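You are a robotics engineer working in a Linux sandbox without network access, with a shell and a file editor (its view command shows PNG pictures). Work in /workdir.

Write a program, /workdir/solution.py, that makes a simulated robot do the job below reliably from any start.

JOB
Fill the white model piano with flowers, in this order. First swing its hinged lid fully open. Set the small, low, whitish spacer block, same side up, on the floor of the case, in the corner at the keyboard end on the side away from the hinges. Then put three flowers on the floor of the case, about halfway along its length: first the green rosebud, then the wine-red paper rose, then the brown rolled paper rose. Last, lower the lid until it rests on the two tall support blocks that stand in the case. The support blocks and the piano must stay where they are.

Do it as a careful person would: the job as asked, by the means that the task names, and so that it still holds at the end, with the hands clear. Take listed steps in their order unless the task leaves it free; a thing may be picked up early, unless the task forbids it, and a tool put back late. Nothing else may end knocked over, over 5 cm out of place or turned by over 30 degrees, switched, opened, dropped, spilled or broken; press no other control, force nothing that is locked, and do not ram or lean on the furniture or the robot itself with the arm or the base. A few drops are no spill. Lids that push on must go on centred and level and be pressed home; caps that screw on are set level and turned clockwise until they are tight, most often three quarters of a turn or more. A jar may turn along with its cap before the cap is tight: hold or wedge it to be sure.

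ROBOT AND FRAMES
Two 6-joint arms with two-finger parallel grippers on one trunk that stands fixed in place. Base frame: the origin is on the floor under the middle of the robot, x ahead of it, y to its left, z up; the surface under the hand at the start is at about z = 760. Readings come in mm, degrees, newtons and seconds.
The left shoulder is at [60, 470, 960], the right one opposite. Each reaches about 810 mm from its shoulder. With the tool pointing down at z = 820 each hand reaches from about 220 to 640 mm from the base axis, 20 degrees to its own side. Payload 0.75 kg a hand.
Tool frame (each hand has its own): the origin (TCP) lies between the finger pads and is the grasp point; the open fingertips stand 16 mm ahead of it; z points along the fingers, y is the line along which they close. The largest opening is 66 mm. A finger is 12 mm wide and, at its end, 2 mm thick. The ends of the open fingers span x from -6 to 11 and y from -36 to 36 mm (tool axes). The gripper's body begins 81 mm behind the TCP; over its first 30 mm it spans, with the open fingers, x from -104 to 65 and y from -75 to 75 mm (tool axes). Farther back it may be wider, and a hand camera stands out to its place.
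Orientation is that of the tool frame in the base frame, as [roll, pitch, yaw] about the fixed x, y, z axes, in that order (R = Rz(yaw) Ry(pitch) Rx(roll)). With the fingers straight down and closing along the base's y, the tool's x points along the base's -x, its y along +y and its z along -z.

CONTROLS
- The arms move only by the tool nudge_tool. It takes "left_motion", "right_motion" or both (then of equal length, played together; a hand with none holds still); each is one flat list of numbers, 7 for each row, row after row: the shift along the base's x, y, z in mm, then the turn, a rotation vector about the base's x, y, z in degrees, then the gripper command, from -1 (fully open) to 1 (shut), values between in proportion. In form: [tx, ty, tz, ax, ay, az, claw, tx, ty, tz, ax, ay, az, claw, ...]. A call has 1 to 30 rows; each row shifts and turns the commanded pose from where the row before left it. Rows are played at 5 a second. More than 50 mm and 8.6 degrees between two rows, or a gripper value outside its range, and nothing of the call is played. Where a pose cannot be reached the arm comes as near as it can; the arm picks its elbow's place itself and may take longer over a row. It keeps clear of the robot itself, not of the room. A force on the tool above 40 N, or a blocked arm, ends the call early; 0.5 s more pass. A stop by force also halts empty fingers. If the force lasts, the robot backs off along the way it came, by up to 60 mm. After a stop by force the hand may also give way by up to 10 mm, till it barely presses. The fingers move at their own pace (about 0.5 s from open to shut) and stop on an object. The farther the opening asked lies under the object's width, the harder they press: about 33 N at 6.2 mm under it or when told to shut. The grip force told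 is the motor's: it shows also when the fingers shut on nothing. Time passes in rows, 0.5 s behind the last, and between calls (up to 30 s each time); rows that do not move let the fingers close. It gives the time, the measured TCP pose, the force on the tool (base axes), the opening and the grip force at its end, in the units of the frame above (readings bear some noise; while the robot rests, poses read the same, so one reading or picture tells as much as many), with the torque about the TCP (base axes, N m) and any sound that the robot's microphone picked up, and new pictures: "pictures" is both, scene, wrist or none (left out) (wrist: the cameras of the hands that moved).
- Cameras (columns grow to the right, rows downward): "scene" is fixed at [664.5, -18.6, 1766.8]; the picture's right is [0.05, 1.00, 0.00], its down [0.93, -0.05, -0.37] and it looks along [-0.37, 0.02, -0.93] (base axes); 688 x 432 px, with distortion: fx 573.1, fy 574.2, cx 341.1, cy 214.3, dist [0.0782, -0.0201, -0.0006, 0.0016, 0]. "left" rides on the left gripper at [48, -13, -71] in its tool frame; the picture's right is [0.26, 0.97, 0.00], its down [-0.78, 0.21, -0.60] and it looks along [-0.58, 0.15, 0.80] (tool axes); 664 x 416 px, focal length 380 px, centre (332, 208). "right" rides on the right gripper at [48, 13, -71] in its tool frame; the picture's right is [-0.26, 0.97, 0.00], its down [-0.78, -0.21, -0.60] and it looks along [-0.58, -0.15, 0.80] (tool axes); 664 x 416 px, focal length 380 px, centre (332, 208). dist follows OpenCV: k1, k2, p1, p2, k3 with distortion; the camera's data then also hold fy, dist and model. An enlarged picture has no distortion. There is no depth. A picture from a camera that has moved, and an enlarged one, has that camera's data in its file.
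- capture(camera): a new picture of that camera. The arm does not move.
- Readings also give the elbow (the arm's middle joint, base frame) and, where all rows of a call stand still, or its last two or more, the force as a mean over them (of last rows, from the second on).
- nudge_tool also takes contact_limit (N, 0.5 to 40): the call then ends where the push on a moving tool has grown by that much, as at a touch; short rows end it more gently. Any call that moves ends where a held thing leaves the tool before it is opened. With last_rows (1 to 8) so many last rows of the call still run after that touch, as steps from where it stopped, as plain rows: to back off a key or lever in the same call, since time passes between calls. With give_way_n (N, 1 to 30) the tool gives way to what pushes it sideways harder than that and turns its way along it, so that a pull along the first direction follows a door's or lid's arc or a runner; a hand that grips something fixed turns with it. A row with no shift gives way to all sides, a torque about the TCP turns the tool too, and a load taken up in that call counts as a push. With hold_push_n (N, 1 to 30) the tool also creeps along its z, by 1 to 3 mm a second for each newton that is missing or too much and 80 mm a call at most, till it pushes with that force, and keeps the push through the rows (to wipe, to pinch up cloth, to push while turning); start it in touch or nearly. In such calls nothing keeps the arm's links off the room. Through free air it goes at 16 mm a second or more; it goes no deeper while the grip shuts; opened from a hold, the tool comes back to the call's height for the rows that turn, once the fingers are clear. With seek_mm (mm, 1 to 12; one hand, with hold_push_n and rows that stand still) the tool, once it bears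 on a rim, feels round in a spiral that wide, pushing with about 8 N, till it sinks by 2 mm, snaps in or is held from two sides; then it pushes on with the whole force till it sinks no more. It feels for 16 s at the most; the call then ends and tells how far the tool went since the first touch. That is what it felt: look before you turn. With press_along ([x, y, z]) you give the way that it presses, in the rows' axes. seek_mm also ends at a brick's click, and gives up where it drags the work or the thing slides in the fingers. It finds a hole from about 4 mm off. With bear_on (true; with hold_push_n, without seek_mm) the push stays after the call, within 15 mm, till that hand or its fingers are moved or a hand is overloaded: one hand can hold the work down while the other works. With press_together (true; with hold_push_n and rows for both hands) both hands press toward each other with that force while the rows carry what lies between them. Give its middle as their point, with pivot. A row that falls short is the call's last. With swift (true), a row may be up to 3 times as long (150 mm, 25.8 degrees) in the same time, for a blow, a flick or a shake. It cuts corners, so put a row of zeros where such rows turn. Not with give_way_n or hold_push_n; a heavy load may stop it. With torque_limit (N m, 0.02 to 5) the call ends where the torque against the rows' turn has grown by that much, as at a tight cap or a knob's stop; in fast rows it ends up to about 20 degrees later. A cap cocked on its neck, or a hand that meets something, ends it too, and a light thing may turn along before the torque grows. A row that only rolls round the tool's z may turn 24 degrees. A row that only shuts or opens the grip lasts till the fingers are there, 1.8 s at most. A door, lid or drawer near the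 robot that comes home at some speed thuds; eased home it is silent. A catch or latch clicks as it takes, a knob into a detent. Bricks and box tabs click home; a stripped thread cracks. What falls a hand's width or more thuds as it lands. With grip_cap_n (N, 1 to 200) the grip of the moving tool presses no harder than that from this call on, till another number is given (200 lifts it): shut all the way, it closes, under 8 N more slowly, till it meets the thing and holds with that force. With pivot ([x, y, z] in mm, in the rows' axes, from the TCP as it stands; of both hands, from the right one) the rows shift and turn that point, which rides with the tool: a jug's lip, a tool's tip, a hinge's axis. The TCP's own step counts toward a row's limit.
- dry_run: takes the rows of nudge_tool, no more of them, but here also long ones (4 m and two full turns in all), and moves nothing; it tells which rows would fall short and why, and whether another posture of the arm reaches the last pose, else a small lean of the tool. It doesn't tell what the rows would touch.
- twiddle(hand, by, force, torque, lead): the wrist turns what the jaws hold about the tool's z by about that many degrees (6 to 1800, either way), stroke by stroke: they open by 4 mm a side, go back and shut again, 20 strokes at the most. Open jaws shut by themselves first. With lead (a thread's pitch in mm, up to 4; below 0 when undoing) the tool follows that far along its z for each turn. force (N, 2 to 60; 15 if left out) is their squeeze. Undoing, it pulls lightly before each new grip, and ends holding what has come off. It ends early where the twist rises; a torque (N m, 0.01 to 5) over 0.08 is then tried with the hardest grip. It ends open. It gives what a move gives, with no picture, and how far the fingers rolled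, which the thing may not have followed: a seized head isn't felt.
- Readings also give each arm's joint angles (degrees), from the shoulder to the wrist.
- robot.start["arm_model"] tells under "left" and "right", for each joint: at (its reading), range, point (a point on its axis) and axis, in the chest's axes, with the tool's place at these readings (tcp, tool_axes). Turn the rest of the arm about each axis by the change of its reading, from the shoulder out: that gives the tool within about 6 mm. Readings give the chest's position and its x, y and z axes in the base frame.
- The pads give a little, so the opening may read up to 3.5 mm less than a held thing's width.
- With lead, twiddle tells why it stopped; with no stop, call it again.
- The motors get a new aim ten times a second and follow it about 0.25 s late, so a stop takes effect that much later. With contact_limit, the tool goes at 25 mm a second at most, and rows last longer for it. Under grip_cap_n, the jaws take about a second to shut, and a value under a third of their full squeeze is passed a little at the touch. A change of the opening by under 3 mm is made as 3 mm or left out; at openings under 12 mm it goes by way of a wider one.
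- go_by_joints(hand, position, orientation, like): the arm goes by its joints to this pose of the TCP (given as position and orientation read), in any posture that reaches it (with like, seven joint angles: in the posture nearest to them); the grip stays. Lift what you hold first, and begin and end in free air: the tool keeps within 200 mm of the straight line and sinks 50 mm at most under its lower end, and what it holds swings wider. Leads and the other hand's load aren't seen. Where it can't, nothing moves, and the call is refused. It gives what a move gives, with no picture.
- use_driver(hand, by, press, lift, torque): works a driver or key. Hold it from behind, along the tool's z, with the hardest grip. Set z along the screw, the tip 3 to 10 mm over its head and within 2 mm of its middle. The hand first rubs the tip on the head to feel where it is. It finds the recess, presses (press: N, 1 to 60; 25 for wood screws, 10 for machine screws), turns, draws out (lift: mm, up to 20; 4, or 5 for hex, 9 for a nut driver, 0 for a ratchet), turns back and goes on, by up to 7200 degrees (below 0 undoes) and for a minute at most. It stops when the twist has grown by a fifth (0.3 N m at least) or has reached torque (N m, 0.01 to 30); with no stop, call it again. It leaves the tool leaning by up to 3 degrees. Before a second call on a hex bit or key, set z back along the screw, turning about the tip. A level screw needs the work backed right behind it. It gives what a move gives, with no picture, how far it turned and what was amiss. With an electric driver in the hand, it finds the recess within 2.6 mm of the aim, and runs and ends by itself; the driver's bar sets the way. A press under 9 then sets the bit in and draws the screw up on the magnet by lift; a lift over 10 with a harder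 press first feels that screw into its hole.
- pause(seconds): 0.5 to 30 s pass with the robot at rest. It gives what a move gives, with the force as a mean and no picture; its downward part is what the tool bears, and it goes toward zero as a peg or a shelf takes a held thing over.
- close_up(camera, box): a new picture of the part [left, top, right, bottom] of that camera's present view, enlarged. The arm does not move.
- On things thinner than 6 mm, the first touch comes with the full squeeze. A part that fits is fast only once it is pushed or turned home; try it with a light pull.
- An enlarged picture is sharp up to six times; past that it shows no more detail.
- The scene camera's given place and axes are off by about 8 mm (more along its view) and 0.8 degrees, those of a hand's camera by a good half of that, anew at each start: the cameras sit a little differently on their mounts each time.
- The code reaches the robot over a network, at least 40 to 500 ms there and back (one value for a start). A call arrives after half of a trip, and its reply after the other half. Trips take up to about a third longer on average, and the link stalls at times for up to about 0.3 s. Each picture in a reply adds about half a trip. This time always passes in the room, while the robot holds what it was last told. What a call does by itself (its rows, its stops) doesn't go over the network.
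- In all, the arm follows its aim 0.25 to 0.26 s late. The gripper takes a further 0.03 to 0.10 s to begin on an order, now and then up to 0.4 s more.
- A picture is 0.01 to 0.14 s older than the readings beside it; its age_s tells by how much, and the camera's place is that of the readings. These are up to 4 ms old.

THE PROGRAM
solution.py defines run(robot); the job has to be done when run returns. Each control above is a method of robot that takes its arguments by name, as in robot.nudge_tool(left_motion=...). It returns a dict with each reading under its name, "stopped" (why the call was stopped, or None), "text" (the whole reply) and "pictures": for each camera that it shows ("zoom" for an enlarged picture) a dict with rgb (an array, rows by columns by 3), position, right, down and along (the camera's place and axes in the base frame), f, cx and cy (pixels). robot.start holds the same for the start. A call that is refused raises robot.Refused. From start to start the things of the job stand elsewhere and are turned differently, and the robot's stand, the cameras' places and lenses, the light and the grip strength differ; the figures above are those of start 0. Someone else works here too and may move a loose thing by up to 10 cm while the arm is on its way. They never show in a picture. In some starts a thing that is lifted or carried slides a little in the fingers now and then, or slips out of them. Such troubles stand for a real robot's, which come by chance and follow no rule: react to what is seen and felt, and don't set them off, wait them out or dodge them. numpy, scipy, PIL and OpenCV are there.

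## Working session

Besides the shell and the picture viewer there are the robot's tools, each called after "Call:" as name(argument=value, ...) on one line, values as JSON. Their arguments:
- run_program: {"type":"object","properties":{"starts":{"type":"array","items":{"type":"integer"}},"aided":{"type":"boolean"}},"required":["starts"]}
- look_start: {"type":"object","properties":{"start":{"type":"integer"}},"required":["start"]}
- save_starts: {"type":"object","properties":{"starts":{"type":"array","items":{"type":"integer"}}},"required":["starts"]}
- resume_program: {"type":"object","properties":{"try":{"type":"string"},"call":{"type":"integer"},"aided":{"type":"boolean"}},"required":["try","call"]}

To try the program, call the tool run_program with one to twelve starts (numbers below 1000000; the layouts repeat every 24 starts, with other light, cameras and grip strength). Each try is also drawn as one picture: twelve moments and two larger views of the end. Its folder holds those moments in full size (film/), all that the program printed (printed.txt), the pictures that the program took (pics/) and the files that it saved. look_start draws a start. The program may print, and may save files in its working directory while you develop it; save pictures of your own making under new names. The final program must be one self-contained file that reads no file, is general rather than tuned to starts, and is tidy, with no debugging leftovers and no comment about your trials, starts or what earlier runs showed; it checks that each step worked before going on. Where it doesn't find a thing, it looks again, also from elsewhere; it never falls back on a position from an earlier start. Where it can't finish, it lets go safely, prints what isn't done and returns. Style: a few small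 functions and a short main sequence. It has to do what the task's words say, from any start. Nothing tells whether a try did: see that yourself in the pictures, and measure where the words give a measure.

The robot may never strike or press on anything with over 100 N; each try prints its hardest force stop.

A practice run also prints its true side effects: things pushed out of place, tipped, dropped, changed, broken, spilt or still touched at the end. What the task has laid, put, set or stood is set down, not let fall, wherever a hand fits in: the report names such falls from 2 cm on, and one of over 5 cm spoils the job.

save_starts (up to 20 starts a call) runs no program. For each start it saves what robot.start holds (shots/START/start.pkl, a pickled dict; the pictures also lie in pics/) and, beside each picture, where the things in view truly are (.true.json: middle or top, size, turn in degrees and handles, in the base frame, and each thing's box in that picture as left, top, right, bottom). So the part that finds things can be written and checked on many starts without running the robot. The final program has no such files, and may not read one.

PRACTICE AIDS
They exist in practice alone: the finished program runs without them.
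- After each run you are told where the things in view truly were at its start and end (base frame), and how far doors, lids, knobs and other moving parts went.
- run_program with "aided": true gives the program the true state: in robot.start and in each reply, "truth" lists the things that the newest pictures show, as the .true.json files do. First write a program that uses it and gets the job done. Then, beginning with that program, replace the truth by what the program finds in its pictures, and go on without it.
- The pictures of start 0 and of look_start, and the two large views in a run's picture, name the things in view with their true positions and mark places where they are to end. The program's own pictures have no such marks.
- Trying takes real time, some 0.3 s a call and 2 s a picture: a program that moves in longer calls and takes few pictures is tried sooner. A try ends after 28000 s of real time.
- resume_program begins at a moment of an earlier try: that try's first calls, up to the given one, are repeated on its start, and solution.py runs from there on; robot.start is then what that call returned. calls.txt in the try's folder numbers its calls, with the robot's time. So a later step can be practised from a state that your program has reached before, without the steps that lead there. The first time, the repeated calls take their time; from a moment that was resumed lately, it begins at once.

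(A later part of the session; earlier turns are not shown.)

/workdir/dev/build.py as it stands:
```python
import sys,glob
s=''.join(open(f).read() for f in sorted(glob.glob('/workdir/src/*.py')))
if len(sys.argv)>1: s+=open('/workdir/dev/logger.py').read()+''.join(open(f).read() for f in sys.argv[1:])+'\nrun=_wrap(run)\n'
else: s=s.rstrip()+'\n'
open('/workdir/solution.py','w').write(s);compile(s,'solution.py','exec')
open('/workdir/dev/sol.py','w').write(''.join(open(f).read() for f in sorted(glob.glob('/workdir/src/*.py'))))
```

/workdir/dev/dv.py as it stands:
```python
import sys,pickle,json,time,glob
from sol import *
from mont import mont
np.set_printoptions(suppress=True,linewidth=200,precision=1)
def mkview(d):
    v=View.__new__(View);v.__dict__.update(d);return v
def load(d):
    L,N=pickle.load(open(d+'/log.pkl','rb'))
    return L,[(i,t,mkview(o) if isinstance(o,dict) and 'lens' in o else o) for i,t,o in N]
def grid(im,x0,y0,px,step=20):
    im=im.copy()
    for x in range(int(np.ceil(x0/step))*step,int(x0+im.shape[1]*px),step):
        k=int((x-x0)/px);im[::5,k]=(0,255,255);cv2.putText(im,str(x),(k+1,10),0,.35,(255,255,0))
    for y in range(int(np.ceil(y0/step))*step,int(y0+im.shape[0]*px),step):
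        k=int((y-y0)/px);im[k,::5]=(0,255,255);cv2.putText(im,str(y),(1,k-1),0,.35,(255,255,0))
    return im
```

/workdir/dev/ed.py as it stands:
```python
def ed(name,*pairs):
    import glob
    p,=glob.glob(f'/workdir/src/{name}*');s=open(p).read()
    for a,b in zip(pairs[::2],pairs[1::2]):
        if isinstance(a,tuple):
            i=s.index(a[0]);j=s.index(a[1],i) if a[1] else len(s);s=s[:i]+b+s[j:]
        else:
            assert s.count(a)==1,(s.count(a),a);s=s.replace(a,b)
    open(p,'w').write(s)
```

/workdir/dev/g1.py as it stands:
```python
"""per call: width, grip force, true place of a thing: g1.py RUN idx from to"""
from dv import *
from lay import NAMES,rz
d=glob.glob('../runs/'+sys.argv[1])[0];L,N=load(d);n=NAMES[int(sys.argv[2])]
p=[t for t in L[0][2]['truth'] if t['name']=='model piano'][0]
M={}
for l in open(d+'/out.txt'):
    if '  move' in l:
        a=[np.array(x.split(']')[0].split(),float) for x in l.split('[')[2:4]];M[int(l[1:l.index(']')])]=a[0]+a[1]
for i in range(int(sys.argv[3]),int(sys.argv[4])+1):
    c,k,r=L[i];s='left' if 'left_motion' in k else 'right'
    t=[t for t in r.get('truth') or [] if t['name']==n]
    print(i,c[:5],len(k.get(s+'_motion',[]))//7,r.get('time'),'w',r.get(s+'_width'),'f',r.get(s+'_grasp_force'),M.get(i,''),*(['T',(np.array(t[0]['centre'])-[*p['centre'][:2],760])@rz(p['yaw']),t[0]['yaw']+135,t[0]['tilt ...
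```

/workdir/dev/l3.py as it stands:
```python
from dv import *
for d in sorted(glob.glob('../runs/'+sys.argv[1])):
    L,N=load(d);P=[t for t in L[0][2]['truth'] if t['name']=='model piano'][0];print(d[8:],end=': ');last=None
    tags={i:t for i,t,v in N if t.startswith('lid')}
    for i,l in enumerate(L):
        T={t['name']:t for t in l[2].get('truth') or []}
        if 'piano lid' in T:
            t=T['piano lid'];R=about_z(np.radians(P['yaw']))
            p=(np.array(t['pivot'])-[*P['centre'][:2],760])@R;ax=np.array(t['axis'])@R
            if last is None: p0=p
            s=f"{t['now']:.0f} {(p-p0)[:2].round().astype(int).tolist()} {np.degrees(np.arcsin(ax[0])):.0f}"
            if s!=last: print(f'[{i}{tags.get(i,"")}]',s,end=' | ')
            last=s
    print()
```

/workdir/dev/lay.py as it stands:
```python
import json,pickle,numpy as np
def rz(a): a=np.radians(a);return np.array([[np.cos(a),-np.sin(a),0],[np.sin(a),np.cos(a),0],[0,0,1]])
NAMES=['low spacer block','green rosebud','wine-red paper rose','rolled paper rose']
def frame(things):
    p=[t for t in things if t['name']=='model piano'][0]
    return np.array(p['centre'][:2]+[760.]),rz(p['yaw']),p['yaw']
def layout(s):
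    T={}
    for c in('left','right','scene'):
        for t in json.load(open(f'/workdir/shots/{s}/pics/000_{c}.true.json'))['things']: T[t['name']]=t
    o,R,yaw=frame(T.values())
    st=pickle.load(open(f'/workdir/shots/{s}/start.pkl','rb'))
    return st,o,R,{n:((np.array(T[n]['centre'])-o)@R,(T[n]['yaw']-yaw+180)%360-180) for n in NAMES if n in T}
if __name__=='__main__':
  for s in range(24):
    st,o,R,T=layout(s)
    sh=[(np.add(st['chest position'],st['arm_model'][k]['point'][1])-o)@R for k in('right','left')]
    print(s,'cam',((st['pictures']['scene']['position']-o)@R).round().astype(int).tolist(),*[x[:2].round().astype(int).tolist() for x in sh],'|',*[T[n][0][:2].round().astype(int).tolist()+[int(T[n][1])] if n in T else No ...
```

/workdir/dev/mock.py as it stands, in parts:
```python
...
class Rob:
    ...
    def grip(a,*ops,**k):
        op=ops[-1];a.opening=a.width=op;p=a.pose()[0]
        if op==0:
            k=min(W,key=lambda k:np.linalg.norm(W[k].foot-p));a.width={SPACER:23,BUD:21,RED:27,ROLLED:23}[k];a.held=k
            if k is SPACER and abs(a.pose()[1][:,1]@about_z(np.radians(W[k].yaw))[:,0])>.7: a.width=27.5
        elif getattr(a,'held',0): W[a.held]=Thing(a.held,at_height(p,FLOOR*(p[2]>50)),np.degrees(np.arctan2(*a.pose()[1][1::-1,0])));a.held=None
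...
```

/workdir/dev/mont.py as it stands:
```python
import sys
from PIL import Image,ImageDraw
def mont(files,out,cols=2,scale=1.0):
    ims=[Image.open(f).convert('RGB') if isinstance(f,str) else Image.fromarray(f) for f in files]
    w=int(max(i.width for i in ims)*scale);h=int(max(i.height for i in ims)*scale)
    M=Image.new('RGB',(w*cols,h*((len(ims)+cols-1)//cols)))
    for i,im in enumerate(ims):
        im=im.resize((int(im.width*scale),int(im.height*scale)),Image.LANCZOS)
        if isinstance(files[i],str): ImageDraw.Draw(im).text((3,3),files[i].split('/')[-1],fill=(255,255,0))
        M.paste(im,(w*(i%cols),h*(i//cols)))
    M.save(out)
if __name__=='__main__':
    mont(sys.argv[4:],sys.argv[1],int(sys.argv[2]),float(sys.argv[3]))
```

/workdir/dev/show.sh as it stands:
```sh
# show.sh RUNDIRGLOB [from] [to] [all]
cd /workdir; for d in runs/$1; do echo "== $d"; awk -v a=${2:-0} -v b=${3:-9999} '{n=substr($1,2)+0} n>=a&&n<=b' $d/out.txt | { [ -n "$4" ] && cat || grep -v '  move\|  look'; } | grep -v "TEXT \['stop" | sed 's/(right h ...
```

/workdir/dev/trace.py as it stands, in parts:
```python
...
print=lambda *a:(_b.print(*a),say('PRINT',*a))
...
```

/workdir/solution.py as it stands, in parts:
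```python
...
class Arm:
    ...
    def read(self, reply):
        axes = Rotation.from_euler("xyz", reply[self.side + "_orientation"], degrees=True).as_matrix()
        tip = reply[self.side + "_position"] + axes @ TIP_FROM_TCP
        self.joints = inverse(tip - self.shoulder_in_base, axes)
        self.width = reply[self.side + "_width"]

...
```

```bash
cd /workdir/dev; N=90 bash show.sh 048_start100 | tail -60
```

```text
[49] lid_angle_in -> 13.00
[59] lid_angle_in -> 96.25
[62] find spacer -> [121.3 71.1 0. ] 21 T [121.6 70.7 8. ] tilt 0
[66] find_mount right -> True
[66] plan -> [121.3 71.1 0. ] yaw 201 lean -5 open 44 room 9.4
[68] match spacer -> 1.17 [121.1 71.6 0. ] 21 T [121.6 70.7 8. ] tilt 0
[73] best_release right spacer -5 29.80 -> [ 41. -55. 75.] yaw 0 lean -5 open 30 room 4.4
[83] find spacer -> [ 39.5 -55. 75. ] 0 T [ 40.3 -55.9 83. ] tilt 0
[83] find green -> [143. -66. 0.] -87 T [145. -68.6 13. ] tilt 0
[83] plan -> [143. -66. 0.] yaw 228 lean -25 open 46 room 17.6
[85] match green -> 0.97 [144.1 -66.2 0. ] 84 T [145. -68.6 13. ] tilt 0
[90] best_release right green -25 33.90 -> [-39. -18. 75.] yaw -150 lean -25 open 34 room 5.9
[101] find green -> [-38.1 -17.1 75. ] 72 T [-37.5 -19.1 88. ] tilt 0
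[101] find wine-r -> [110.8 16.6 0. ] -4 T [113.1 12.7 14. ] tilt 0
[101] plan -> [110.8 16.6 0. ] yaw 191 lean -15 open 50 room 9.8
[103] match wine-r -> 0.93 [111.2 16. 0. ] 4 T [113.1 12.7 14. ] tilt 0
[118] best_release right wine-r -15 36.00 -> [-31. 26. 75.] yaw -150 lean -15 open 36 room 4.3
[121] PRINT Trouble: the wine-red paper rose is not in the right hand
[124] free_hand right -> None
[124] free_hand left -> None
[126] find wine-r -> [111.3 17.6 0. ] -7 T [113.1 14.1 14. ] tilt 0
[126] plan -> [111.3 17.6 0. ] yaw 188 lean -15 open 50 room 8.3
[128] match wine-r -> 0.93 [111.7 17.2 0. ] 0 T [113.1 14.1 14. ] tilt 0
[150] best_release right wine-r -15 33.90 -> [-31. 26. 75.] yaw -150 lean -15 open 34 room 3.7
[153] PRINT Trouble: the wine-red paper rose is not in the right hand
[156] free_hand right -> None
[156] free_hand left -> None
[158] find wine-r -> [111.4 19.3 0. ] -12 T [113.1 15.6 14. ] tilt 0
[158] plan -> [111.4 19.3 0. ] yaw 33 lean 30 open 54 room 3.6
[160] match wine-r -> 0.00 None
[160] PRINT Trouble: the wine-red paper rose is not where it was
[161] free_hand right -> None
[161] free_hand left -> None
[176] find wine-r -> [101.6 -64.6 0. ] -36 T [101.1 -68.6 14. ] tilt 0
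[176] plan -> [101.6 -64.6 0. ] yaw -21 lean 40 open 50 room 8.7
[178] match wine-r -> 0.79 [101.5 -68.3 0. ] -15 T [101.1 -68.6 14. ] tilt 0
[209] PRINT Trouble: the wine-red paper rose is not in the right hand
[212] free_hand right -> None
[212] free_hand left -> None
[214] find wine-r -> [104.7 -66. 0. ] -25 T [104.7 -70.7 14. ] tilt 0
[214] plan -> [104.7 -66. 0. ] yaw -25 lean 30 open 49 room 7.4
[216] match wine-r -> 0.83 [106.5 -70.5 0. ] -18 T [104.7 -70.7 14. ] tilt 0
[229] best_release right wine-r 30 36.30 -> [-31. 22. 75.] yaw 45 lean 30 open 36 room 4.8
[235] PRINT Trouble: the wine-red paper rose is not in the right hand
[238] free_hand right -> None
[238] free_hand left -> None
[241] find wine-r -> [-31.3 24.1 75. ] 61 T [-28.3 22.6 89. ] tilt 0
[241] find rolled -> [ 11.3 -154.1 0. ] -58 T [ 10.6 -154.9 8. ] tilt 0
[241] plan -> [ 11.3 -154.1 0. ] yaw 287 lean 25 open 44 room 18.0
[243] match rolled -> 0.99 [ 10.6 -151.9 0. ] -79 T [ 10.6 -154.9 8. ] tilt 0
[247] best_release right rolled 25 32.70 -> [-4. -4. 75.] yaw 0 lean 25 open 33 room 8.0
[264] find rolled -> [-2.1 -1.9 75. ] 65 T [-2.1 -3.5 83. ] tilt 0
[264] find spacer -> [ 39.5 -55. 75. ] 0 T [ 40.3 -55.9 83. ] tilt 0
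[264] find green -> [-38.2 -17.2 75. ] 74 T [-37.5 -19.1 88. ] tilt 0
[264] find wine-r -> [-31.4 24. 75. ] 62 T [-28.3 22.6 89. ] tilt 0
[264] find rolled -> [-2. -1.9 75. ] 71 T [-2.1 -3.5 83. ] tilt 0
[265] lid_angle_in -> 96.25
[272] TEXT ['heard: thud']
[276] lid_angle_in -> 13.00
[276] real 567 cpu 54
```

```bash
cd /workdir/dev; python3 g1.py 048_start100 2 104 122; echo; python3 g1.py 048_start100 2 129 154 | awk 'NR<5||NR>14'; echo; python3 g1.py 048_start100 2 217 238
```

```text
104 nudge 6 234.1 w 49.8 f 0.1 [117.3  18.4  30.3] T [113.1  12.7  14. ] 270.0 0 
105 nudge 9 236.6 w 49.8 f 0.1 [110.3  15.3   5. ] T [113.1  12.7  14. ] 270.0 0 
106 nudge 5 238.3 w 49.8 f 0.0 [108.6  15.3   5.6] T [113.1  12.7  14. ] 270.0 0 
107 nudge 3 239.8 w 30.0 f 0.0  T [112.4  13.4  14. ] 270.0 0 
108 nudge 1 240.7 w 30.0 f 0.1  T [112.4  13.4  14. ] 270.0 0 
109 nudge 3 242.5 w 28.8 f 0.0  T [112.4  13.4  14. ] 270.0 0 
110 nudge 1 243.4 w 28.8 f 0.0  T [112.4  13.4  14. ] 270.0 0 
111 nudge 3 244.8 w 28.8 f 0.0  T [112.4  13.4  14. ] 269.0 0 
112 nudge 1 245.7 w 28.8 f 0.0  T [112.4  13.4  14. ] 269.0 0 
113 nudge 3 247.0 w 27.9 f 0.2  T [113.1  14.1  14. ] 269.0 0 
114 nudge 1 247.9 w 27.9 f 0.0  T [113.1  14.1  14. ] 269.0 0 
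115 nudge 3 249.3 w 27.0 f 0.4  T [113.1  14.1  14. ] 268.0 0 
116 nudge 1 250.2 w 27.0 f 0.0  T [113.1  14.1  14. ] 268.0 0 
117 nudge 8 252.5 w 27.0 f 0.0 [108.3  14.   30.2] T [113.1  14.1  14. ] 267.0 0 
118 nudge 1 253.4 w 27.0 f 0.0  T [113.1  14.1  14. ] 267.0 0 
119 nudge 9 256.9 w 27.0 f 0.0 [122.1  -0.5 113.1] T [113.1  14.1  14. ] 267.0 0 
120 nudge 1 257.8 w 27.0 f 0.1  T [113.1  14.1  14. ] 267.0 0 
121 nudge 1 259.5 w 27.0 f 0.0  T [113.1  14.1  14. ] 267.0 0 
122 nudge 1 261.1 w 27.0 f 0.0  T [113.1  14.1  14. ] 267.0 0 

129 nudge 6 280.9 w 49.8 f 0.1 [117.8  17.5  30.4] T [113.1  14.1  14. ] 267.0 0 
130 nudge 9 283.4 w 49.8 f 0.2 [109.7  17.4   6.8] T [113.1  14.1  14. ] 267.0 0 
131 nudge 3 285.4 w 30.0 f 0.1  T [113.1  14.1  14. ] 267.0 0 
132 nudge 1 286.4 w 30.0 f 0.1  T [113.1  14.1  14. ] 267.0 0 
143 nudge 3 300.3 w 25.8 f 0.1  T [112.4  17.7  14. ] 266.0 0 
144 nudge 1 301.2 w 25.8 f 0.1  T [111.7  17.   14. ] 266.0 0 
145 nudge 3 302.9 w 25.8 f 0.0  T [111.7  17.   14. ] 265.0 0 
146 nudge 1 303.8 w 25.8 f 0.1  T [111.7  17.   14. ] 265.0 0 
147 nudge 3 305.2 w 25.2 f 0.6  T [112.4  16.3  14. ] 265.0 0 
148 nudge 1 306.1 w 25.2 f 0.7  T [111.7  17.   14. ] 264.0 0 
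149 nudge 8 308.4 w 24.9 f 0.0 [109.8  15.9  25.1] T [113.1  15.6  14. ] 263.0 0 
150 nudge 1 309.3 w 24.9 f 0.0  T [113.1  15.6  14. ] 263.0 0 
151 nudge 10 313.0 w 24.9 f 0.0 [117.5   0.8 113.8] T [113.1  15.6  14. ] 263.0 0 
152 nudge 1 313.9 w 24.9 f 0.0  T [113.1  15.6  14. ] 263.0 0 
153 nudge 1 315.6 w 24.9 f 0.1  T [113.1  15.6  14. ] 263.0 0 
154 nudge 1 317.2 w 24.9 f 0.0  T [113.1  15.6  14. ] 263.0 0 

217 nudge 7 421.4 w 49.2 f 0.1 [112.2 -72.1  27.8] T [104.7 -70.7  14. ] 257.0 0 
218 nudge 9 423.9 w 49.2 f 0.1 [101.3 -68.1   4.4] T [104.7 -70.7  14. ] 257.0 0 
219 nudge 5 425.6 w 49.2 f 0.3 [100.5 -67.8   4.8] T [104.7 -70.7  14. ] 257.0 0 
220 nudge 3 427.3 w 29.1 f 0.0  T [104.7 -70.7  14. ] 257.0 0 
221 nudge 1 428.2 w 29.1 f 0.1  T [104.7 -70.7  14. ] 256.0 0 
222 nudge 3 430.1 w 28.2 f 0.1  T [103.9 -71.4  14. ] 256.0 0 
223 nudge 1 431.1 w 28.2 f 0.2  T [103.9 -71.4  14. ] 256.0 0 
224 nudge 3 432.4 w 28.2 f 0.0  T [103.9 -71.4  14. ] 255.0 0 
225 nudge 1 433.3 w 28.2 f 0.0  T [103.9 -71.4  14. ] 255.0 0 
226 nudge 3 434.6 w 27.3 f 0.6  T [104.7 -72.1  14. ] 255.0 0 
227 nudge 1 435.5 w 27.3 f 0.2  T [103.9 -72.8  14. ] 255.0 0 
228 nudge 9 438.0 w 27.3 f 0.4 [100.5 -67.2  28.2] T [106.1 -72.1  36. ] 255.0 1 
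229 nudge 1 438.9 w 27.3 f 0.1  T [105.4 -71.4  37. ] 255.0 1 
230 nudge 25 445.6 w 27.3 f 0.1 [119.3   0.6 114. ] T [122.3   4.9 122. ] -5.0 0 
231 nudge 1 446.5 w 27.3 f 0.0  T [122.3   4.9 122. ] -5.0 0 
232 nudge 1 448.3 w 27.3 f 0.1  T [122.3   4.9 122. ] -5.0 0 
233 nudge 9 451.6 w 27.0 f 0.0 [-34.6  18.9 118.1] T [-29.   21.9 105. ] -35.0 1 
234 nudge 1 452.5 w 27.0 f 0.1  T [-28.3  22.6  89. ] -35.0 0 
235 nudge 1 453.9 w 27.0 f 0.0  T [-28.3  22.6  89. ] -35.0 0 
236 nudge 1 455.1 w 27.0 f 0.1  T [-28.3  22.6  89. ] -35.0 0 
237 nudge 2 456.8 w 36.0 f 0.2  T [-28.3  22.6  89. ] -35.0 0 
238 nudge 11 459.7 w 36.0 f 0.0 [-35.9  18.8 158.1] T [-28.3  22.6  89. ] -35.0 0 
```

```bash
cd /workdir; ls dev | tr '\n' ' '
```

```text
__pycache__ build.py c1.py c2.py c3.py c4.py c5.py c6.py c7.py c8.py d1.py d2.py d3.py dv.py e1.py e2.py ed.py f1.py f2.py g1.py h1.py h2.py kin.py l1.py l2.py l3.py l4.py l5.py lay.py lib.py logger.py m2.sh mock.py mont.py p1.py p2.py p3.py p4.py r1.py r10.py r11.py r2.py r3.py r4.py r5.py r6.py r7.py r8.py r9.py s1.py show.sh sol.py src_015 src_023 src_037 src_044 src_047 src_048 t1.py t2.py t3.py t4.py t5.py t6.py t7.py t8.py t9.py trace.py truev.py truth.py v1.py v2.py x1.py x10.py x11.py x12.py x13.py x14.py x15.py x16.py x17.py x18.py x19.py x2.py x20.py x3.py x4.py x5.py x6.py x7.py x8.py x9.py 
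```

```bash
cd /workdir/dev; cat > p9.py <<'E'
"""pinch summaries over runs"""
from dv import *
for d in sorted(sum((glob.glob('../runs/'+g) for g in sys.argv[1:]),[])):
    try: L,N=load(d)
    except Exception as e: continue
    i=0;out=[]
    while i<len(L):
        c,k,r=L[i];s='left' if 'left_motion' in k else 'right'
        m=k.get(s+'_motion',[])
        if c=='nudge_tool' and len(m)==21 and k.get('grip_cap_n')==200:
            seq=[]
            while i<len(L) and len(L[i][1].get(s+'_motion',[]))==21 and L[i][1].get('grip_cap_n')==200:
                m=L[i][1][s+'_motion'];o=(1-m[-1])*33
                seq.append((o,L[i+1][2][s+'_width'],L[i][2][s+'_grasp_force'],L[i+1][2][s+'_grasp_force']));i+=2
            post=[]
            j=i
            while j<len(L) and L[j][0]=='nudge_tool' and s+'_motion' in L[j][1] and abs((1-L[j][1][s+'_motion'][-1])*33-o)<0.1:
                post.append((L[j][2][s+'_width'],L[j][2][s+'_grasp_force']));j+=1
            print(d[8:],i,len(seq),' '.join(f'{o:.1f}/{w}/{a},{b}' for o,w,a,b in seq[-2:]),'|',' '.join(f'{f}' for w,f in post),'w',post[-1][0] if post else '')
        else: i+=1
E
python3 p9.py '04[4-8]*'
```

```text
044_start28 37 1 37.2/33.0/0.0,0.1 |  w 
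044_start28 54 8 29.0/29.0/0.0,0.1 28.4/28.2/1.0,0.3 | 0.0 0.8 0.2 0.2 w 28.2
044_start28 66 1 34.2/30.1/0.1,0.0 |  w 
044_start28 79 6 27.2/27.0/0.1,0.1 26.6/26.2/0.7,0.6 | 0.7 0.5 0.6 0.3 w 26.2
044_start28 91 1 33.1/29.1/0.0,0.1 |  w 
044_start28 100 4 27.3/27.2/0.1,0.1 26.7/26.2/0.9,0.4 | 0.1 0.5 0.6 0.1 w 26.2
044_start28 116 1 33.0/29.3/0.1,0.1 |  w 
044_start28 123 3 27.8/28.3/0.2,0.1 27.2/27.4/0.4,0.2 | 0.5 0.2 0.5 0.4 w 27.4
044_start28 135 1 33.3/29.4/0.0,0.0 |  w 
044_start28 142 3 28.1/28.5/0.1,0.1 27.5/27.5/0.6,0.2 | 0.5 0.6 1.0 0.7 w 27.5
044_start28 154 1 33.2/29.6/0.1,0.1 |  w 
044_start28 161 3 28.0/27.8/0.0,0.3 27.4/28.6/1.8,0.0 | 0.1 0.0 0.1 0.0 0.0 0.1 w 28.6
044_start28 169 1 26.8/26.9/0.7,0.4 | 0.6 0.2 0.9 0.2 w 26.9
044_start28 181 1 33.2/28.8/0.0,0.1 |  w 
044_start28 192 5 26.8/26.9/0.2,0.0 26.2/25.9/1.0,0.1 | 1.2 0.0 0.9 0.8 w 25.9
044_start28 207 1 33.0/29.0/0.1,0.0 |  w 
044_start28 214 3 27.8/28.0/0.1,0.0 27.2/27.0/0.3,0.6 | 0.7 0.4 0.4 0.5 w 27.0
044_start28 227 1 33.0/29.1/0.1,0.0 |  w 
044_start28 238 5 26.6/27.0/0.2,0.1 26.0/26.2/0.6,0.0 | 0.1 0.1 0.3 0.4 w 26.2
044_start28 251 1 32.6/28.2/0.0,0.1 |  w 
044_start28 256 2 28.0/28.2/0.2,0.1 27.4/27.4/0.2,0.6 | 0.1 0.6 0.2 0.3 w 27.4
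044_start28 268 1 33.1/29.3/0.1,0.1 |  w 
044_start28 277 4 27.3/27.4/0.2,0.3 26.7/26.6/0.8,0.8 | 0.1 0.1 0.4 0.3 w 26.6
044_start28 291 1 32.5/28.6/0.1,0.1 |  w 
044_start28 300 4 26.7/26.7/0.1,0.3 26.1/25.8/0.6,0.6 | 0.8 0.5 0.9 0.9 w 25.8
044_start28 312 1 32.6/28.8/0.1,0.0 |  w 
044_start28 315 1 28.0/27.8/0.7,0.2 | 0.7 0.4 0.6 0.8 w 27.8
044_start28 327 1 32.8/29.0/0.0,0.0 |  w 
044_start28 336 4 27.0/27.0/0.1,0.3 26.4/26.1/0.7,0.1 | 0.4 0.1 0.2 0.3 w 26.1
044_start28 349 1 32.8/29.1/0.1,0.0 |  w 
044_start28 354 2 28.2/28.2/0.1,0.2 27.6/27.4/0.9,0.4 | 0.6 0.8 0.3 0.8 w 27.4
044_start28 366 1 33.1/29.3/0.1,0.0 |  w 
044_start28 369 1 28.5/28.5/0.5,0.1 | 0.4 0.5 0.6 0.4 w 28.5
044_start28 383 1 32.6/28.5/0.0,0.1 |  w 
044_start28 388 2 28.0/28.5/0.1,0.0 27.4/27.5/0.1,0.8 | 0.1 0.4 0.2 0.2 w 27.5
044_start28 401 1 32.3/28.5/0.0,0.0 |  w 
044_start28 404 1 27.7/27.7/0.5,1.2 | 0.3 0.6 0.6 1.0 w 27.7
044_start28 416 1 32.2/28.6/0.2,0.0 |  w 
044_start28 421 2 27.6/27.7/0.0,0.0 27.0/26.9/0.6,0.7 | 0.2 1.2 0.7 0.2 w 26.9
044_start28 435 1 32.6/28.8/0.1,0.0 |  w 
044_start28 444 4 26.8/26.9/0.1,0.1 26.2/25.9/0.6,0.6 | 0.3 0.4 0.5 0.3 w 25.9
044_start28 456 1 32.9/29.0/0.0,0.1 |  w 
044_start28 463 3 27.7/28.0/0.1,0.0 27.1/27.2/0.5,0.7 | 0.5 0.6 0.3 0.2 w 27.2
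044_start29 33 1 42.2/38.1/0.1,0.0 |  w 
044_start29 38 2 37.6/38.1/0.1,0.1 37.0/37.1/0.6,0.1 | 0.5 0.3 0.4 0.8 w 37.1
044_start29 51 1 42.2/38.1/0.0,0.1 |  w 
044_start29 56 2 37.6/38.1/0.0,0.1 37.0/37.1/0.4,0.2 | 0.2 0.0 0.4 0.8 w 37.1
044_start29 69 1 42.2/38.1/0.1,0.1 |  w 
044_start29 108 19 27.4/26.9/0.0,0.1 26.8/26.9/0.1,0.0 |  w 
044_start29 116 1 42.2/38.1/0.0,0.1 |  w 
044_start29 155 19 27.4/26.9/0.1,0.1 26.8/26.9/0.0,0.1 |  w 
044_start29 163 1 42.2/38.1/0.0,0.2 |  w 
044_start29 178 1 42.2/38.1/0.0,0.0 |  w 
044_start29 183 2 37.6/37.4/0.2,0.3 37.0/37.4/12.9,0.6 | 0.2 0.7 0.6 0.3 w 37.4
044_start29 195 1 42.2/38.1/0.0,0.1 |  w 
044_start29 228 16 29.2/29.0/0.0,0.0 28.6/28.3/0.4,0.2 | 0.1 0.4 0.2 0.2 w 28.3
044_start29 240 1 42.2/38.1/0.0,0.0 |  w 
044_start29 275 17 28.6/28.3/0.1,0.1 28.0/29.0/2.5,0.2 | 0.0 0.0 0.0 w 27.6
044_start29 282 2 27.4/27.6/0.0,0.0 26.8/26.9/0.1,0.0 |  w 
044_start29 290 1 42.2/37.8/0.0,0.6 |  w 
044_start29 303 1 42.2/37.8/0.0,0.0 |  w 
044_start29 338 17 28.6/28.3/0.1,0.2 28.0/28.7/3.2,7.3 | 0.6 0.6 0.4 0.2 w 27.6
044_start29 350 1 42.2/38.5/0.1,0.1 |  w 
044_start29 353 1 37.6/37.8/0.1,0.4 | 0.4 0.5 0.4 0.2 w 37.8
044_start29 365 1 42.2/38.8/0.0,0.0 |  w 
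044_start29 404 19 27.4/27.6/0.1,0.1 26.8/26.6/0.0,0.1 |  w 
044_start29 413 1 42.2/39.2/0.0,0.1 |  w 
044_start29 416 1 37.6/37.4/0.2,0.4 | 0.3 0.6 0.2 0.2 w 37.4
044_start29 428 1 42.2/38.5/0.1,1.1 |  w 
044_start29 441 1 42.2/38.5/0.0,0.1 |  w 
044_start29 474 16 29.2/29.7/0.1,0.1 28.6/28.7/0.4,0.5 | 0.4 0.0 0.4 0.4 w 28.7
044_start29 480 1 28.0/27.6/0.3,0.2 | 0.1 0.4 0.7 0.3 w 27.6
044_start29 493 1 42.2/37.8/0.0,0.1 |  w 
044_start29 532 19 27.4/27.6/0.0,0.1 26.8/26.9/0.1,0.4 | 0.8 0.2 0.4 0.1 w 26.6
044_start29 545 1 42.2/37.8/0.0,0.1 |  w 
044_start29 558 1 42.2/37.8/0.0,0.1 |  w 
044_start29 561 1 37.6/37.8/0.0,0.4 | 0.5 0.1 0.1 0.5 w 37.8
044_start29 574 1 42.2/37.8/0.0,0.2 |  w 
044_start29 581 3 37.0/37.1/0.3,0.0 36.4/36.0/0.4,0.3 | 0.2 0.0 0.3 0.0 w 36.0
044_start29 594 1 42.2/38.1/0.0,0.1 |  w 
044_start29 633 19 27.4/26.9/0.0,0.1 26.8/26.9/0.0,0.3 |  w 
044_start29 641 1 42.2/38.1/0.1,0.0 |  w 
044_start42 33 1 42.2/38.1/0.0,0.1 |  w 
044_start42 40 3 37.0/37.1/0.1,0.1 36.4/36.0/0.4,0.6 | 0.1 0.5 0.5 0.0 w 36.0
044_start42 52 1 42.2/38.1/0.1,0.0 |  w 
044_start42 59 3 37.0/37.2/0.1,0.2 36.4/36.4/0.2,0.6 | 0.7 0.2 0.1 0.2 w 36.4
044_start42 71 1 42.2/38.2/0.1,0.1 |  w 
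044_start42 78 3 37.0/37.2/0.0,0.0 36.4/36.4/0.3,0.5 | 0.2 0.8 0.2 0.3 w 36.4
044_start42 91 1 42.2/38.4/0.0,0.1 |  w 
044_start42 120 14 30.4/30.4/0.1,0.1 29.8/29.4/0.0,0.4 | 0.0 0.1 0.0 0.3 w 29.6
044_start42 135 1 42.2/38.4/0.2,0.0 |  w 
044_start42 166 15 29.8/29.6/0.1,0.1 29.2/30.3/2.2,0.1 | 0.0 0.2 0.0 w 30.3
044_start42 171 1 28.6/28.6/0.4,0.3 | 0.1 0.2 0.1 0.3 w 28.6
044_start42 187 1 42.2/38.4/0.3,0.0 |  w 
044_start42 220 16 29.2/29.6/0.3,0.1 28.6/28.7/0.0,0.5 | 0.2 0.4 1.0 w 28.7
044_start42 225 1 28.0/27.5/0.3,0.8 | 0.3 0.1 1.1 0.2 w 27.5
044_start42 237 1 32.4/28.6/0.1,0.1 |  w 
044_start42 240 1 27.8/27.7/0.3,0.7 | 0.5 0.9 0.4 0.7 w 27.9
044_start42 254 1 42.2/38.1/0.1,0.5 |  w 
044_start42 267 1 42.2/37.9/0.1,0.0 |  w 
044_start42 296 14 30.4/30.9/0.0,0.1 29.8/29.9/0.6,0.3 | 0.6 0.6 0.5 0.1 w 29.9
044_start42 309 1 42.2/37.9/0.1,0.2 |  w 
044_start42 336 13 31.0/30.9/0.0,0.0 30.4/30.1/0.0,1.2 | 0.2 0.3 0.7 0.1 w 29.9
044_start42 349 1 42.2/38.2/0.0,0.6 |  w 
044_start42 362 1 42.2/38.1/0.1,0.0 |  w 
044_start42 395 16 29.2/29.2/0.1,0.2 28.6/28.2/0.5,0.1 | 0.6 0.4 0.0 0.4 w 28.2
044_start42 407 1 42.2/39.3/0.1,0.1 |  w 
044_start42 420 1 42.2/38.4/0.1,0.1 |  w 
044_start42 459 19 27.4/27.4/0.1,0.1 26.8/26.5/0.1,0.2 |  w 
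044_start42 467 1 42.2/38.4/0.1,0.0 |  w 
044_start42 492 12 31.6/31.5/0.1,0.1 31.0/30.6/0.0,0.6 | 0.0 0.3 0.2 0.1 w 30.6
044_start42 505 1 42.2/38.8/0.1,0.0 |  w 
044_start42 510 2 37.6/37.7/0.0,0.0 37.0/36.7/0.9,0.1 | 0.6 0.4 0.4 0.0 w 36.7
044_start42 522 1 42.2/39.3/0.0,0.1 |  w 
044_start42 527 2 37.6/37.6/0.1,0.1 37.0/37.2/0.0,0.9 | 0.3 0.5 0.3 0.3 w 37.1
044_start42 540 1 42.2/38.2/0.1,0.3 |  w 
044_start42 545 2 37.6/37.2/0.0,0.3 37.0/35.5/1.3,0.3 | 0.8 1.3 0.9 0.2 w 35.5
044_start42 557 1 42.2/36.4/0.1,1.0 |  w 
044_start42 570 1 42.2/38.4/0.0,0.1 |  w 
044_start42 595 12 31.6/31.5/0.1,0.1 31.0/30.6/0.5,0.0 | 0.1 0.0 0.1 0.0 w 30.4
044_start42 605 3 29.8/29.6/0.1,0.2 29.2/30.3/2.7,0.0 | 0.0 0.1 0.3 0.1 w 30.3
044_start42 611 1 28.6/28.4/0.6,0.3 | 0.0 0.4 0.3 1.3 w 28.6
044_start42 623 1 42.2/39.3/0.0,0.2 |  w 
044_start42 626 1 37.6/38.8/1.8,0.1 | 0.5 0.3 0.0 0.0 w 37.4
044_start53 31 1 31.5/28.1/0.1,0.0 |  w 
044_start53 34 1 26.9/27.0/0.4,0.0 | 0.1 0.7 0.6 0.0 w 27.0
044_start53 46 1 31.5/27.3/0.1,0.5 |  w 
044_start53 60 1 31.6/27.3/0.0,0.6 |  w 
044_start53 68 2 27.0/27.3/0.2,0.1 26.4/26.3/0.1,0.9 | 0.2 0.8 0.2 0.1 w 26.3
044_start53 81 1 31.6/27.3/0.0,0.5 |  w 
044_start53 99 1 31.5/27.6/0.0,0.0 |  w 
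044_start53 112 1 31.6/27.6/0.0,0.1 |  w 
044_start53 143 15 19.2/19.5/0.0,0.2 18.6/19.2/0.4,0.1 | 0.0 0.0 0.1 w 19.2
044_start53 154 4 16.8/17.2/0.1,0.1 16.2/16.4/0.0,0.1 |  w 
044_start53 163 1 32.8/29.4/0.0,0.1 |  w 
044_start53 178 7 25.2/25.2/0.0,0.2 24.6/24.4/0.4,0.9 | 0.1 0.4 0.9 0.8 w 24.4
044_start53 192 1 32.3/28.3/0.1,0.0 |  w 
044_start53 195 1 27.7/27.6/0.4,0.1 | 0.3 0.1 0.2 0.6 w 27.6
044_start53 205 3 26.5/26.5/0.1,0.3 25.9/25.7/0.5,0.5 | 0.0 0.2 0.7 0.7 w 25.7
044_start53 218 1 31.8/27.8/0.1,0.1 |  w 
044_start53 227 4 26.0/26.0/0.1,0.3 25.4/25.2/0.3,0.4 | 0.2 0.6 0.1 0.4 w 25.2
044_start53 241 1 33.1/29.1/0.2,0.1 |  w 
044_start53 252 5 26.7/27.0/0.1,0.1 26.1/27.3/2.9,0.0 | 0.0 0.1 0.0 0.0 w 27.3
044_start53 258 1 25.5/25.5/1.5,0.7 | 0.1 0.1 0.4 0.2 w 25.2
044_start53 271 1 32.2/28.3/0.1,0.0 |  w 
044_start53 274 1 27.6/27.3/0.8,0.5 | 0.0 0.6 0.4 0.6 w 27.3
044_start53 286 1 32.1/28.3/0.1,0.1 |  w 
044_start53 291 2 27.5/27.3/0.0,0.0 26.9/26.5/1.3,0.9 | 0.4 0.5 0.8 0.3 w 26.5
044_start53 303 1 32.1/28.6/0.0,0.0 |  w 
044_start53 308 2 27.5/27.6/0.1,0.1 26.9/26.5/0.7,0.8 | 0.9 0.4 0.2 0.2 w 26.5
044_start53 320 1 31.7/27.6/0.1,0.0 |  w 
044_start53 325 2 27.1/26.8/0.1,0.3 26.5/26.8/0.3,0.5 | 0.1 0.3 0.6 0.2 w 26.8
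044_start53 338 1 31.5/27.8/0.0,0.0 |  w 
044_start53 341 1 26.9/26.8/0.5,0.1 | 0.2 0.1 0.1 1.0 w 26.8
044_start53 353 1 31.5/27.8/0.1,0.0 |  w 
044_start53 356 1 26.9/27.0/0.0,0.4 | 0.1 0.3 0.2 0.3 w 27.0
044_start53 370 1 32.0/28.1/0.1,0.0 |  w 
044_start53 373 1 27.4/27.3/0.2,0.8 | 0.3 1.0 0.2 1.0 1.1 w 27.3
044_start53 387 1 33.2/29.1/0.1,0.0 |  w 
044_start53 400 6 26.2/26.5/0.0,0.3 25.6/25.5/0.0,0.5 | 0.9 0.9 0.3 0.6 w 25.5
044_start53 412 1 32.7/28.6/0.1,0.0 |  w 
044_start53 419 3 27.5/27.6/0.1,0.0 26.9/26.5/0.9,0.4 | 0.2 0.7 0.7 0.5 w 26.5
044_start53 432 1 32.3/28.6/0.1,0.1 |  w 
044_start53 439 3 27.1/27.6/0.1,0.1 26.5/26.8/0.7,0.2 | 0.4 0.6 0.9 0.4 w 26.8
044_start53 451 1 32.5/28.9/0.0,0.2 |  w 
044_start53 456 2 27.9/27.8/0.2,0.2 27.3/26.8/0.1,0.4 | 0.5 0.2 0.6 0.5 w 26.8
047_start28 115 4 28.5/28.6/0.1,0.1 27.9/27.8/0.2,1.0 | 0.1 0.3 0.9 0.5 0.9 0.3 0.1 0.7 0.7 1.0 0.1 w 27.8
047_start29 122 5 27.2/27.3/0.0,0.3 26.6/26.2/1.0,0.5 | 0.1 0.1 0.7 0.4 0.2 0.7 0.8 0.0 0.6 w 26.2
047_start37 109 6 27.3/27.1/0.0,0.3 26.7/26.4/0.9,0.2 | 0.2 0.2 0.1 0.1 0.9 0.6 0.5 0.1 0.4 0.1 0.1 w 26.4
047_start41 121 11 26.1/27.2/1.7,0.0 25.5/25.5/1.0,0.4 | 1.3 0.6 0.8 0.7 0.0 0.6 0.1 0.6 1.3 0.6 w 25.5
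047_start42 114 5 27.9/28.1/0.1,0.1 27.3/27.0/0.0,0.6 | 0.6 0.0 0.6 0.3 0.7 0.2 0.8 0.6 0.1 0.8 0.3 w 27.0
047_start53 113 4 27.8/28.9/0.1,0.0 27.2/27.0/0.9,0.5 | 0.0 0.4 0.1 0.6 0.2 0.5 0.3 0.4 0.5 1.4 0.3 w 27.0
047_start56 135 10 26.7/27.0/0.0,0.1 26.1/26.5/0.0,0.6 | 0.2 1.0 0.5 0.2 0.7 0.6 0.4 0.3 0.7 0.3 0.9 0.4 w 26.5
047_start61 119 5 27.9/29.0/1.4,0.0 27.3/27.2/1.2,0.5 | 0.1 0.2 0.4 0.7 0.4 0.8 0.9 0.0 0.5 0.4 0.8 w 27.2
047_start66 123 6 27.3/27.2/0.0,0.0 26.7/26.4/0.7,0.2 | 0.7 0.6 0.5 0.2 0.3 0.0 0.2 0.2 0.6 0.5 w 26.4
048_start100 117 5 27.9/27.9/0.2,0.0 27.3/27.0/0.4,0.0 | 0.0 0.0 0.0 0.1 0.0 0.0 w 27.0
048_start100 149 9 25.5/25.8/0.0,0.1 24.9/25.2/0.6,0.7 | 0.0 0.0 0.0 0.0 0.1 0.0 w 24.9
048_start100 208 13 23.1/23.1/0.2,0.2 22.5/22.2/0.6,1.0 | 0.1 0.0 0.1 w 22.2
048_start100 228 4 27.8/28.2/0.0,0.0 27.2/27.3/0.6,0.2 | 0.4 0.1 0.1 0.0 0.1 0.0 0.1 0.0 0.1 w 27.0
048_start101 129 6 26.6/27.6/0.0,0.1 26.0/25.7/0.8,0.7 | 0.5 0.7 0.6 0.8 0.6 0.4 0.1 0.6 0.6 0.5 0.6 0.2 w 25.7
048_start102 110 4 27.8/28.0/0.0,0.1 27.2/27.2/0.6,0.4 | 0.3 0.6 0.9 0.1 0.5 0.5 0.5 0.3 0.6 0.6 w 27.2
048_start103 128 6 27.3/27.4/0.2,0.1 26.7/26.4/0.2,0.4 | 0.2 0.6 0.1 0.0 0.6 0.5 0.0 0.3 0.5 0.6 w 26.4
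048_start104 139 11 26.1/27.2/2.1,0.1 25.5/25.8/0.1,0.5 | 0.0 0.0 0.1 w 25.5
048_start104 176 12 25.5/26.6/1.8,0.1 24.9/24.9/0.2,0.4 | 0.6 0.4 0.5 0.5 0.1 0.4 0.3 0.4 0.1 0.9 1.1 w 24.9
048_start105 123 5 27.9/27.9/0.1,0.1 27.3/27.0/0.3,0.6 | 0.3 0.3 0.1 0.5 0.2 0.4 0.8 0.1 0.6 0.0 0.3 0.7 0.7 w 27.0
048_start106 115 4 27.8/28.1/0.0,0.1 27.2/27.4/0.6,0.2 | 0.5 0.6 0.0 0.0 0.1 0.2 0.6 0.1 0.6 0.3 w 27.4
048_start107 111 3 29.1/29.2/0.2,0.1 28.5/28.1/0.4,0.3 | 0.1 0.5 0.4 0.4 0.1 0.4 0.1 0.7 0.6 0.9 0.1 w 28.1
048_start108 128 3 28.4/28.7/0.0,0.1 27.8/28.1/0.3,1.2 | 0.2 0.6 0.9 0.5 0.5 0.6 0.3 0.7 0.1 0.4 0.4 w 28.1
048_start111 138 4 28.5/28.7/0.0,0.2 27.9/27.9/0.4,0.7 | 0.7 0.1 0.7 0.8 0.6 0.4 0.5 0.5 0.8 0.9 w 27.9
048_start37 104 3 28.4/28.6/0.1,0.0 27.8/27.6/0.3,0.6 | 0.1 0.3 0.0 0.5 0.4 0.4 0.6 0.3 0.1 0.1 0.2 w 27.6
048_start62 136 4 27.8/27.6/0.0,0.0 27.2/26.9/0.8,0.5 | 0.0 0.6 0.7 0.8 0.1 0.3 0.3 0.7 0.2 0.4 w 26.9
```

```bash
cd /workdir/dev; python3 l3.py '048_start108' | cut -c1-600; N=40 bash show.sh 048_start108 55 100
```

```text
048_start108: [0] 12 [0, 0] -0 | [49] 70 [0, 0] -0 | [50] 96 [0, 0] -0 | [95] 96 [1, 0] -1 | [173] 35 [1, 0] -1 | [174] 12 [1, 0] -1 | 
== runs/048_start108
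[56] find spacer -> [118.5 -43.3 0. ] 50 T [118.8 -43.8 8. ] tilt 0
[60] find_mount right -> True
[60] plan -> [118.5 -43.3 0. ] yaw 50 lean 20 open 44 room 17.1
[62] match spacer -> 0.10 [ 97.5 -15.5 0. ] 154 T [85.6 12. 8. ] tilt 0
[62] PRINT Trouble: the spacer block is not where it was
[63] free_hand right -> None
[63] free_hand left -> None
[80] find spacer -> [84.5 12.3 0. ] 51 T [85.6 12. 8. ] tilt 0
[80] plan -> [84.5 12.3 0. ] yaw 51 lean 25 open 34 room -0.7
[82] match spacer -> 1.59 [84.9 12.7 0. ] 51 T [85.6 12. 8. ] tilt 0
[86] best_release right spacer 25 30.10 -> [ 37. -59. 75.] yaw 5 lean 25 open 30 room 0.7
[99] find spacer -> [ 38.7 -65.4 75. ] 4 T [ 38.9 -65.8 83. ] tilt 0
[99] find green -> [ 111.1 -133.9 0. ] 41 T [ 111.7 -135.8 13. ] tilt 0
[99] plan -> [ 111.1 -133.9 0. ] yaw 71 lean -30 open 46 room 4.7
```

```bash
cd /workdir/dev; cat > /tmp/e.py <<'E'
from ed import ed
ed('30', '''            replies = self.grip(opening + 4, opening + 4, opening, grip_cap_n=200), self.grip(opening)
            force = max(reply[self.side + "_grasp_force"] for reply in replies)
            if force > 0.35 and abs(self.width - opening) < 0.8:
                return
''', '''            self.grip(opening + 4, opening + 4, opening, grip_cap_n=200)
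            force = np.mean([self.grip(opening)[self.side + "_grasp_force"] for _ in range(5)])
            if force > 0.23 and abs(self.width - opening) < 0.8:
                return
''')
ed('10', 'accumulate, islice, product', 'accumulate, islice')
E
PYTHONPATH=. python3 /tmp/e.py; cd ..; python3 dev/build.py; python3 - <<'E'
import ast,re,collections
s=open('/workdir/solution.py').read();t=ast.parse(s)
names=collections.Counter(re.findall(r'[A-Za-z_]\w*',s))
for n in ast.walk(t):
    if isinstance(n,(ast.FunctionDef,ast.ClassDef)):
        if names[n.name]<2: print('unused',n.name)
        if isinstance(n,ast.FunctionDef) and n.end_lineno-n.lineno>22: print('long',n.name,n.end_lineno-n.lineno+1)
    if isinstance(n,ast.Name) and isinstance(n.ctx,ast.Store) and names[n.id]<2: print('unused',n.id)
    if isinstance(n,ast.alias) and names[n.asname or n.name]<2: print('unused',n.name)
    if isinstance(n,ast.arg) and names[n.arg]<3: print('arg',n.arg)
print(max(map(len,s.splitlines())))
E
grep -n "bank" solution.py; grep -n "grasp_force" dev/mock.py | cut -c1-250
```

```text
long plan_route 32
unused run
long look_by_hand 25
arg matrix
arg image
arg hand_views
arg tries
118
85:def hand_axes(yaw, lean=0.0, bank=0.0):
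87:    from the camera's side and bank tips them along their closing line (degrees)."""
88:    upright = Rotation.from_euler("ZYX", [yaw, lean, bank], degrees=True)
```

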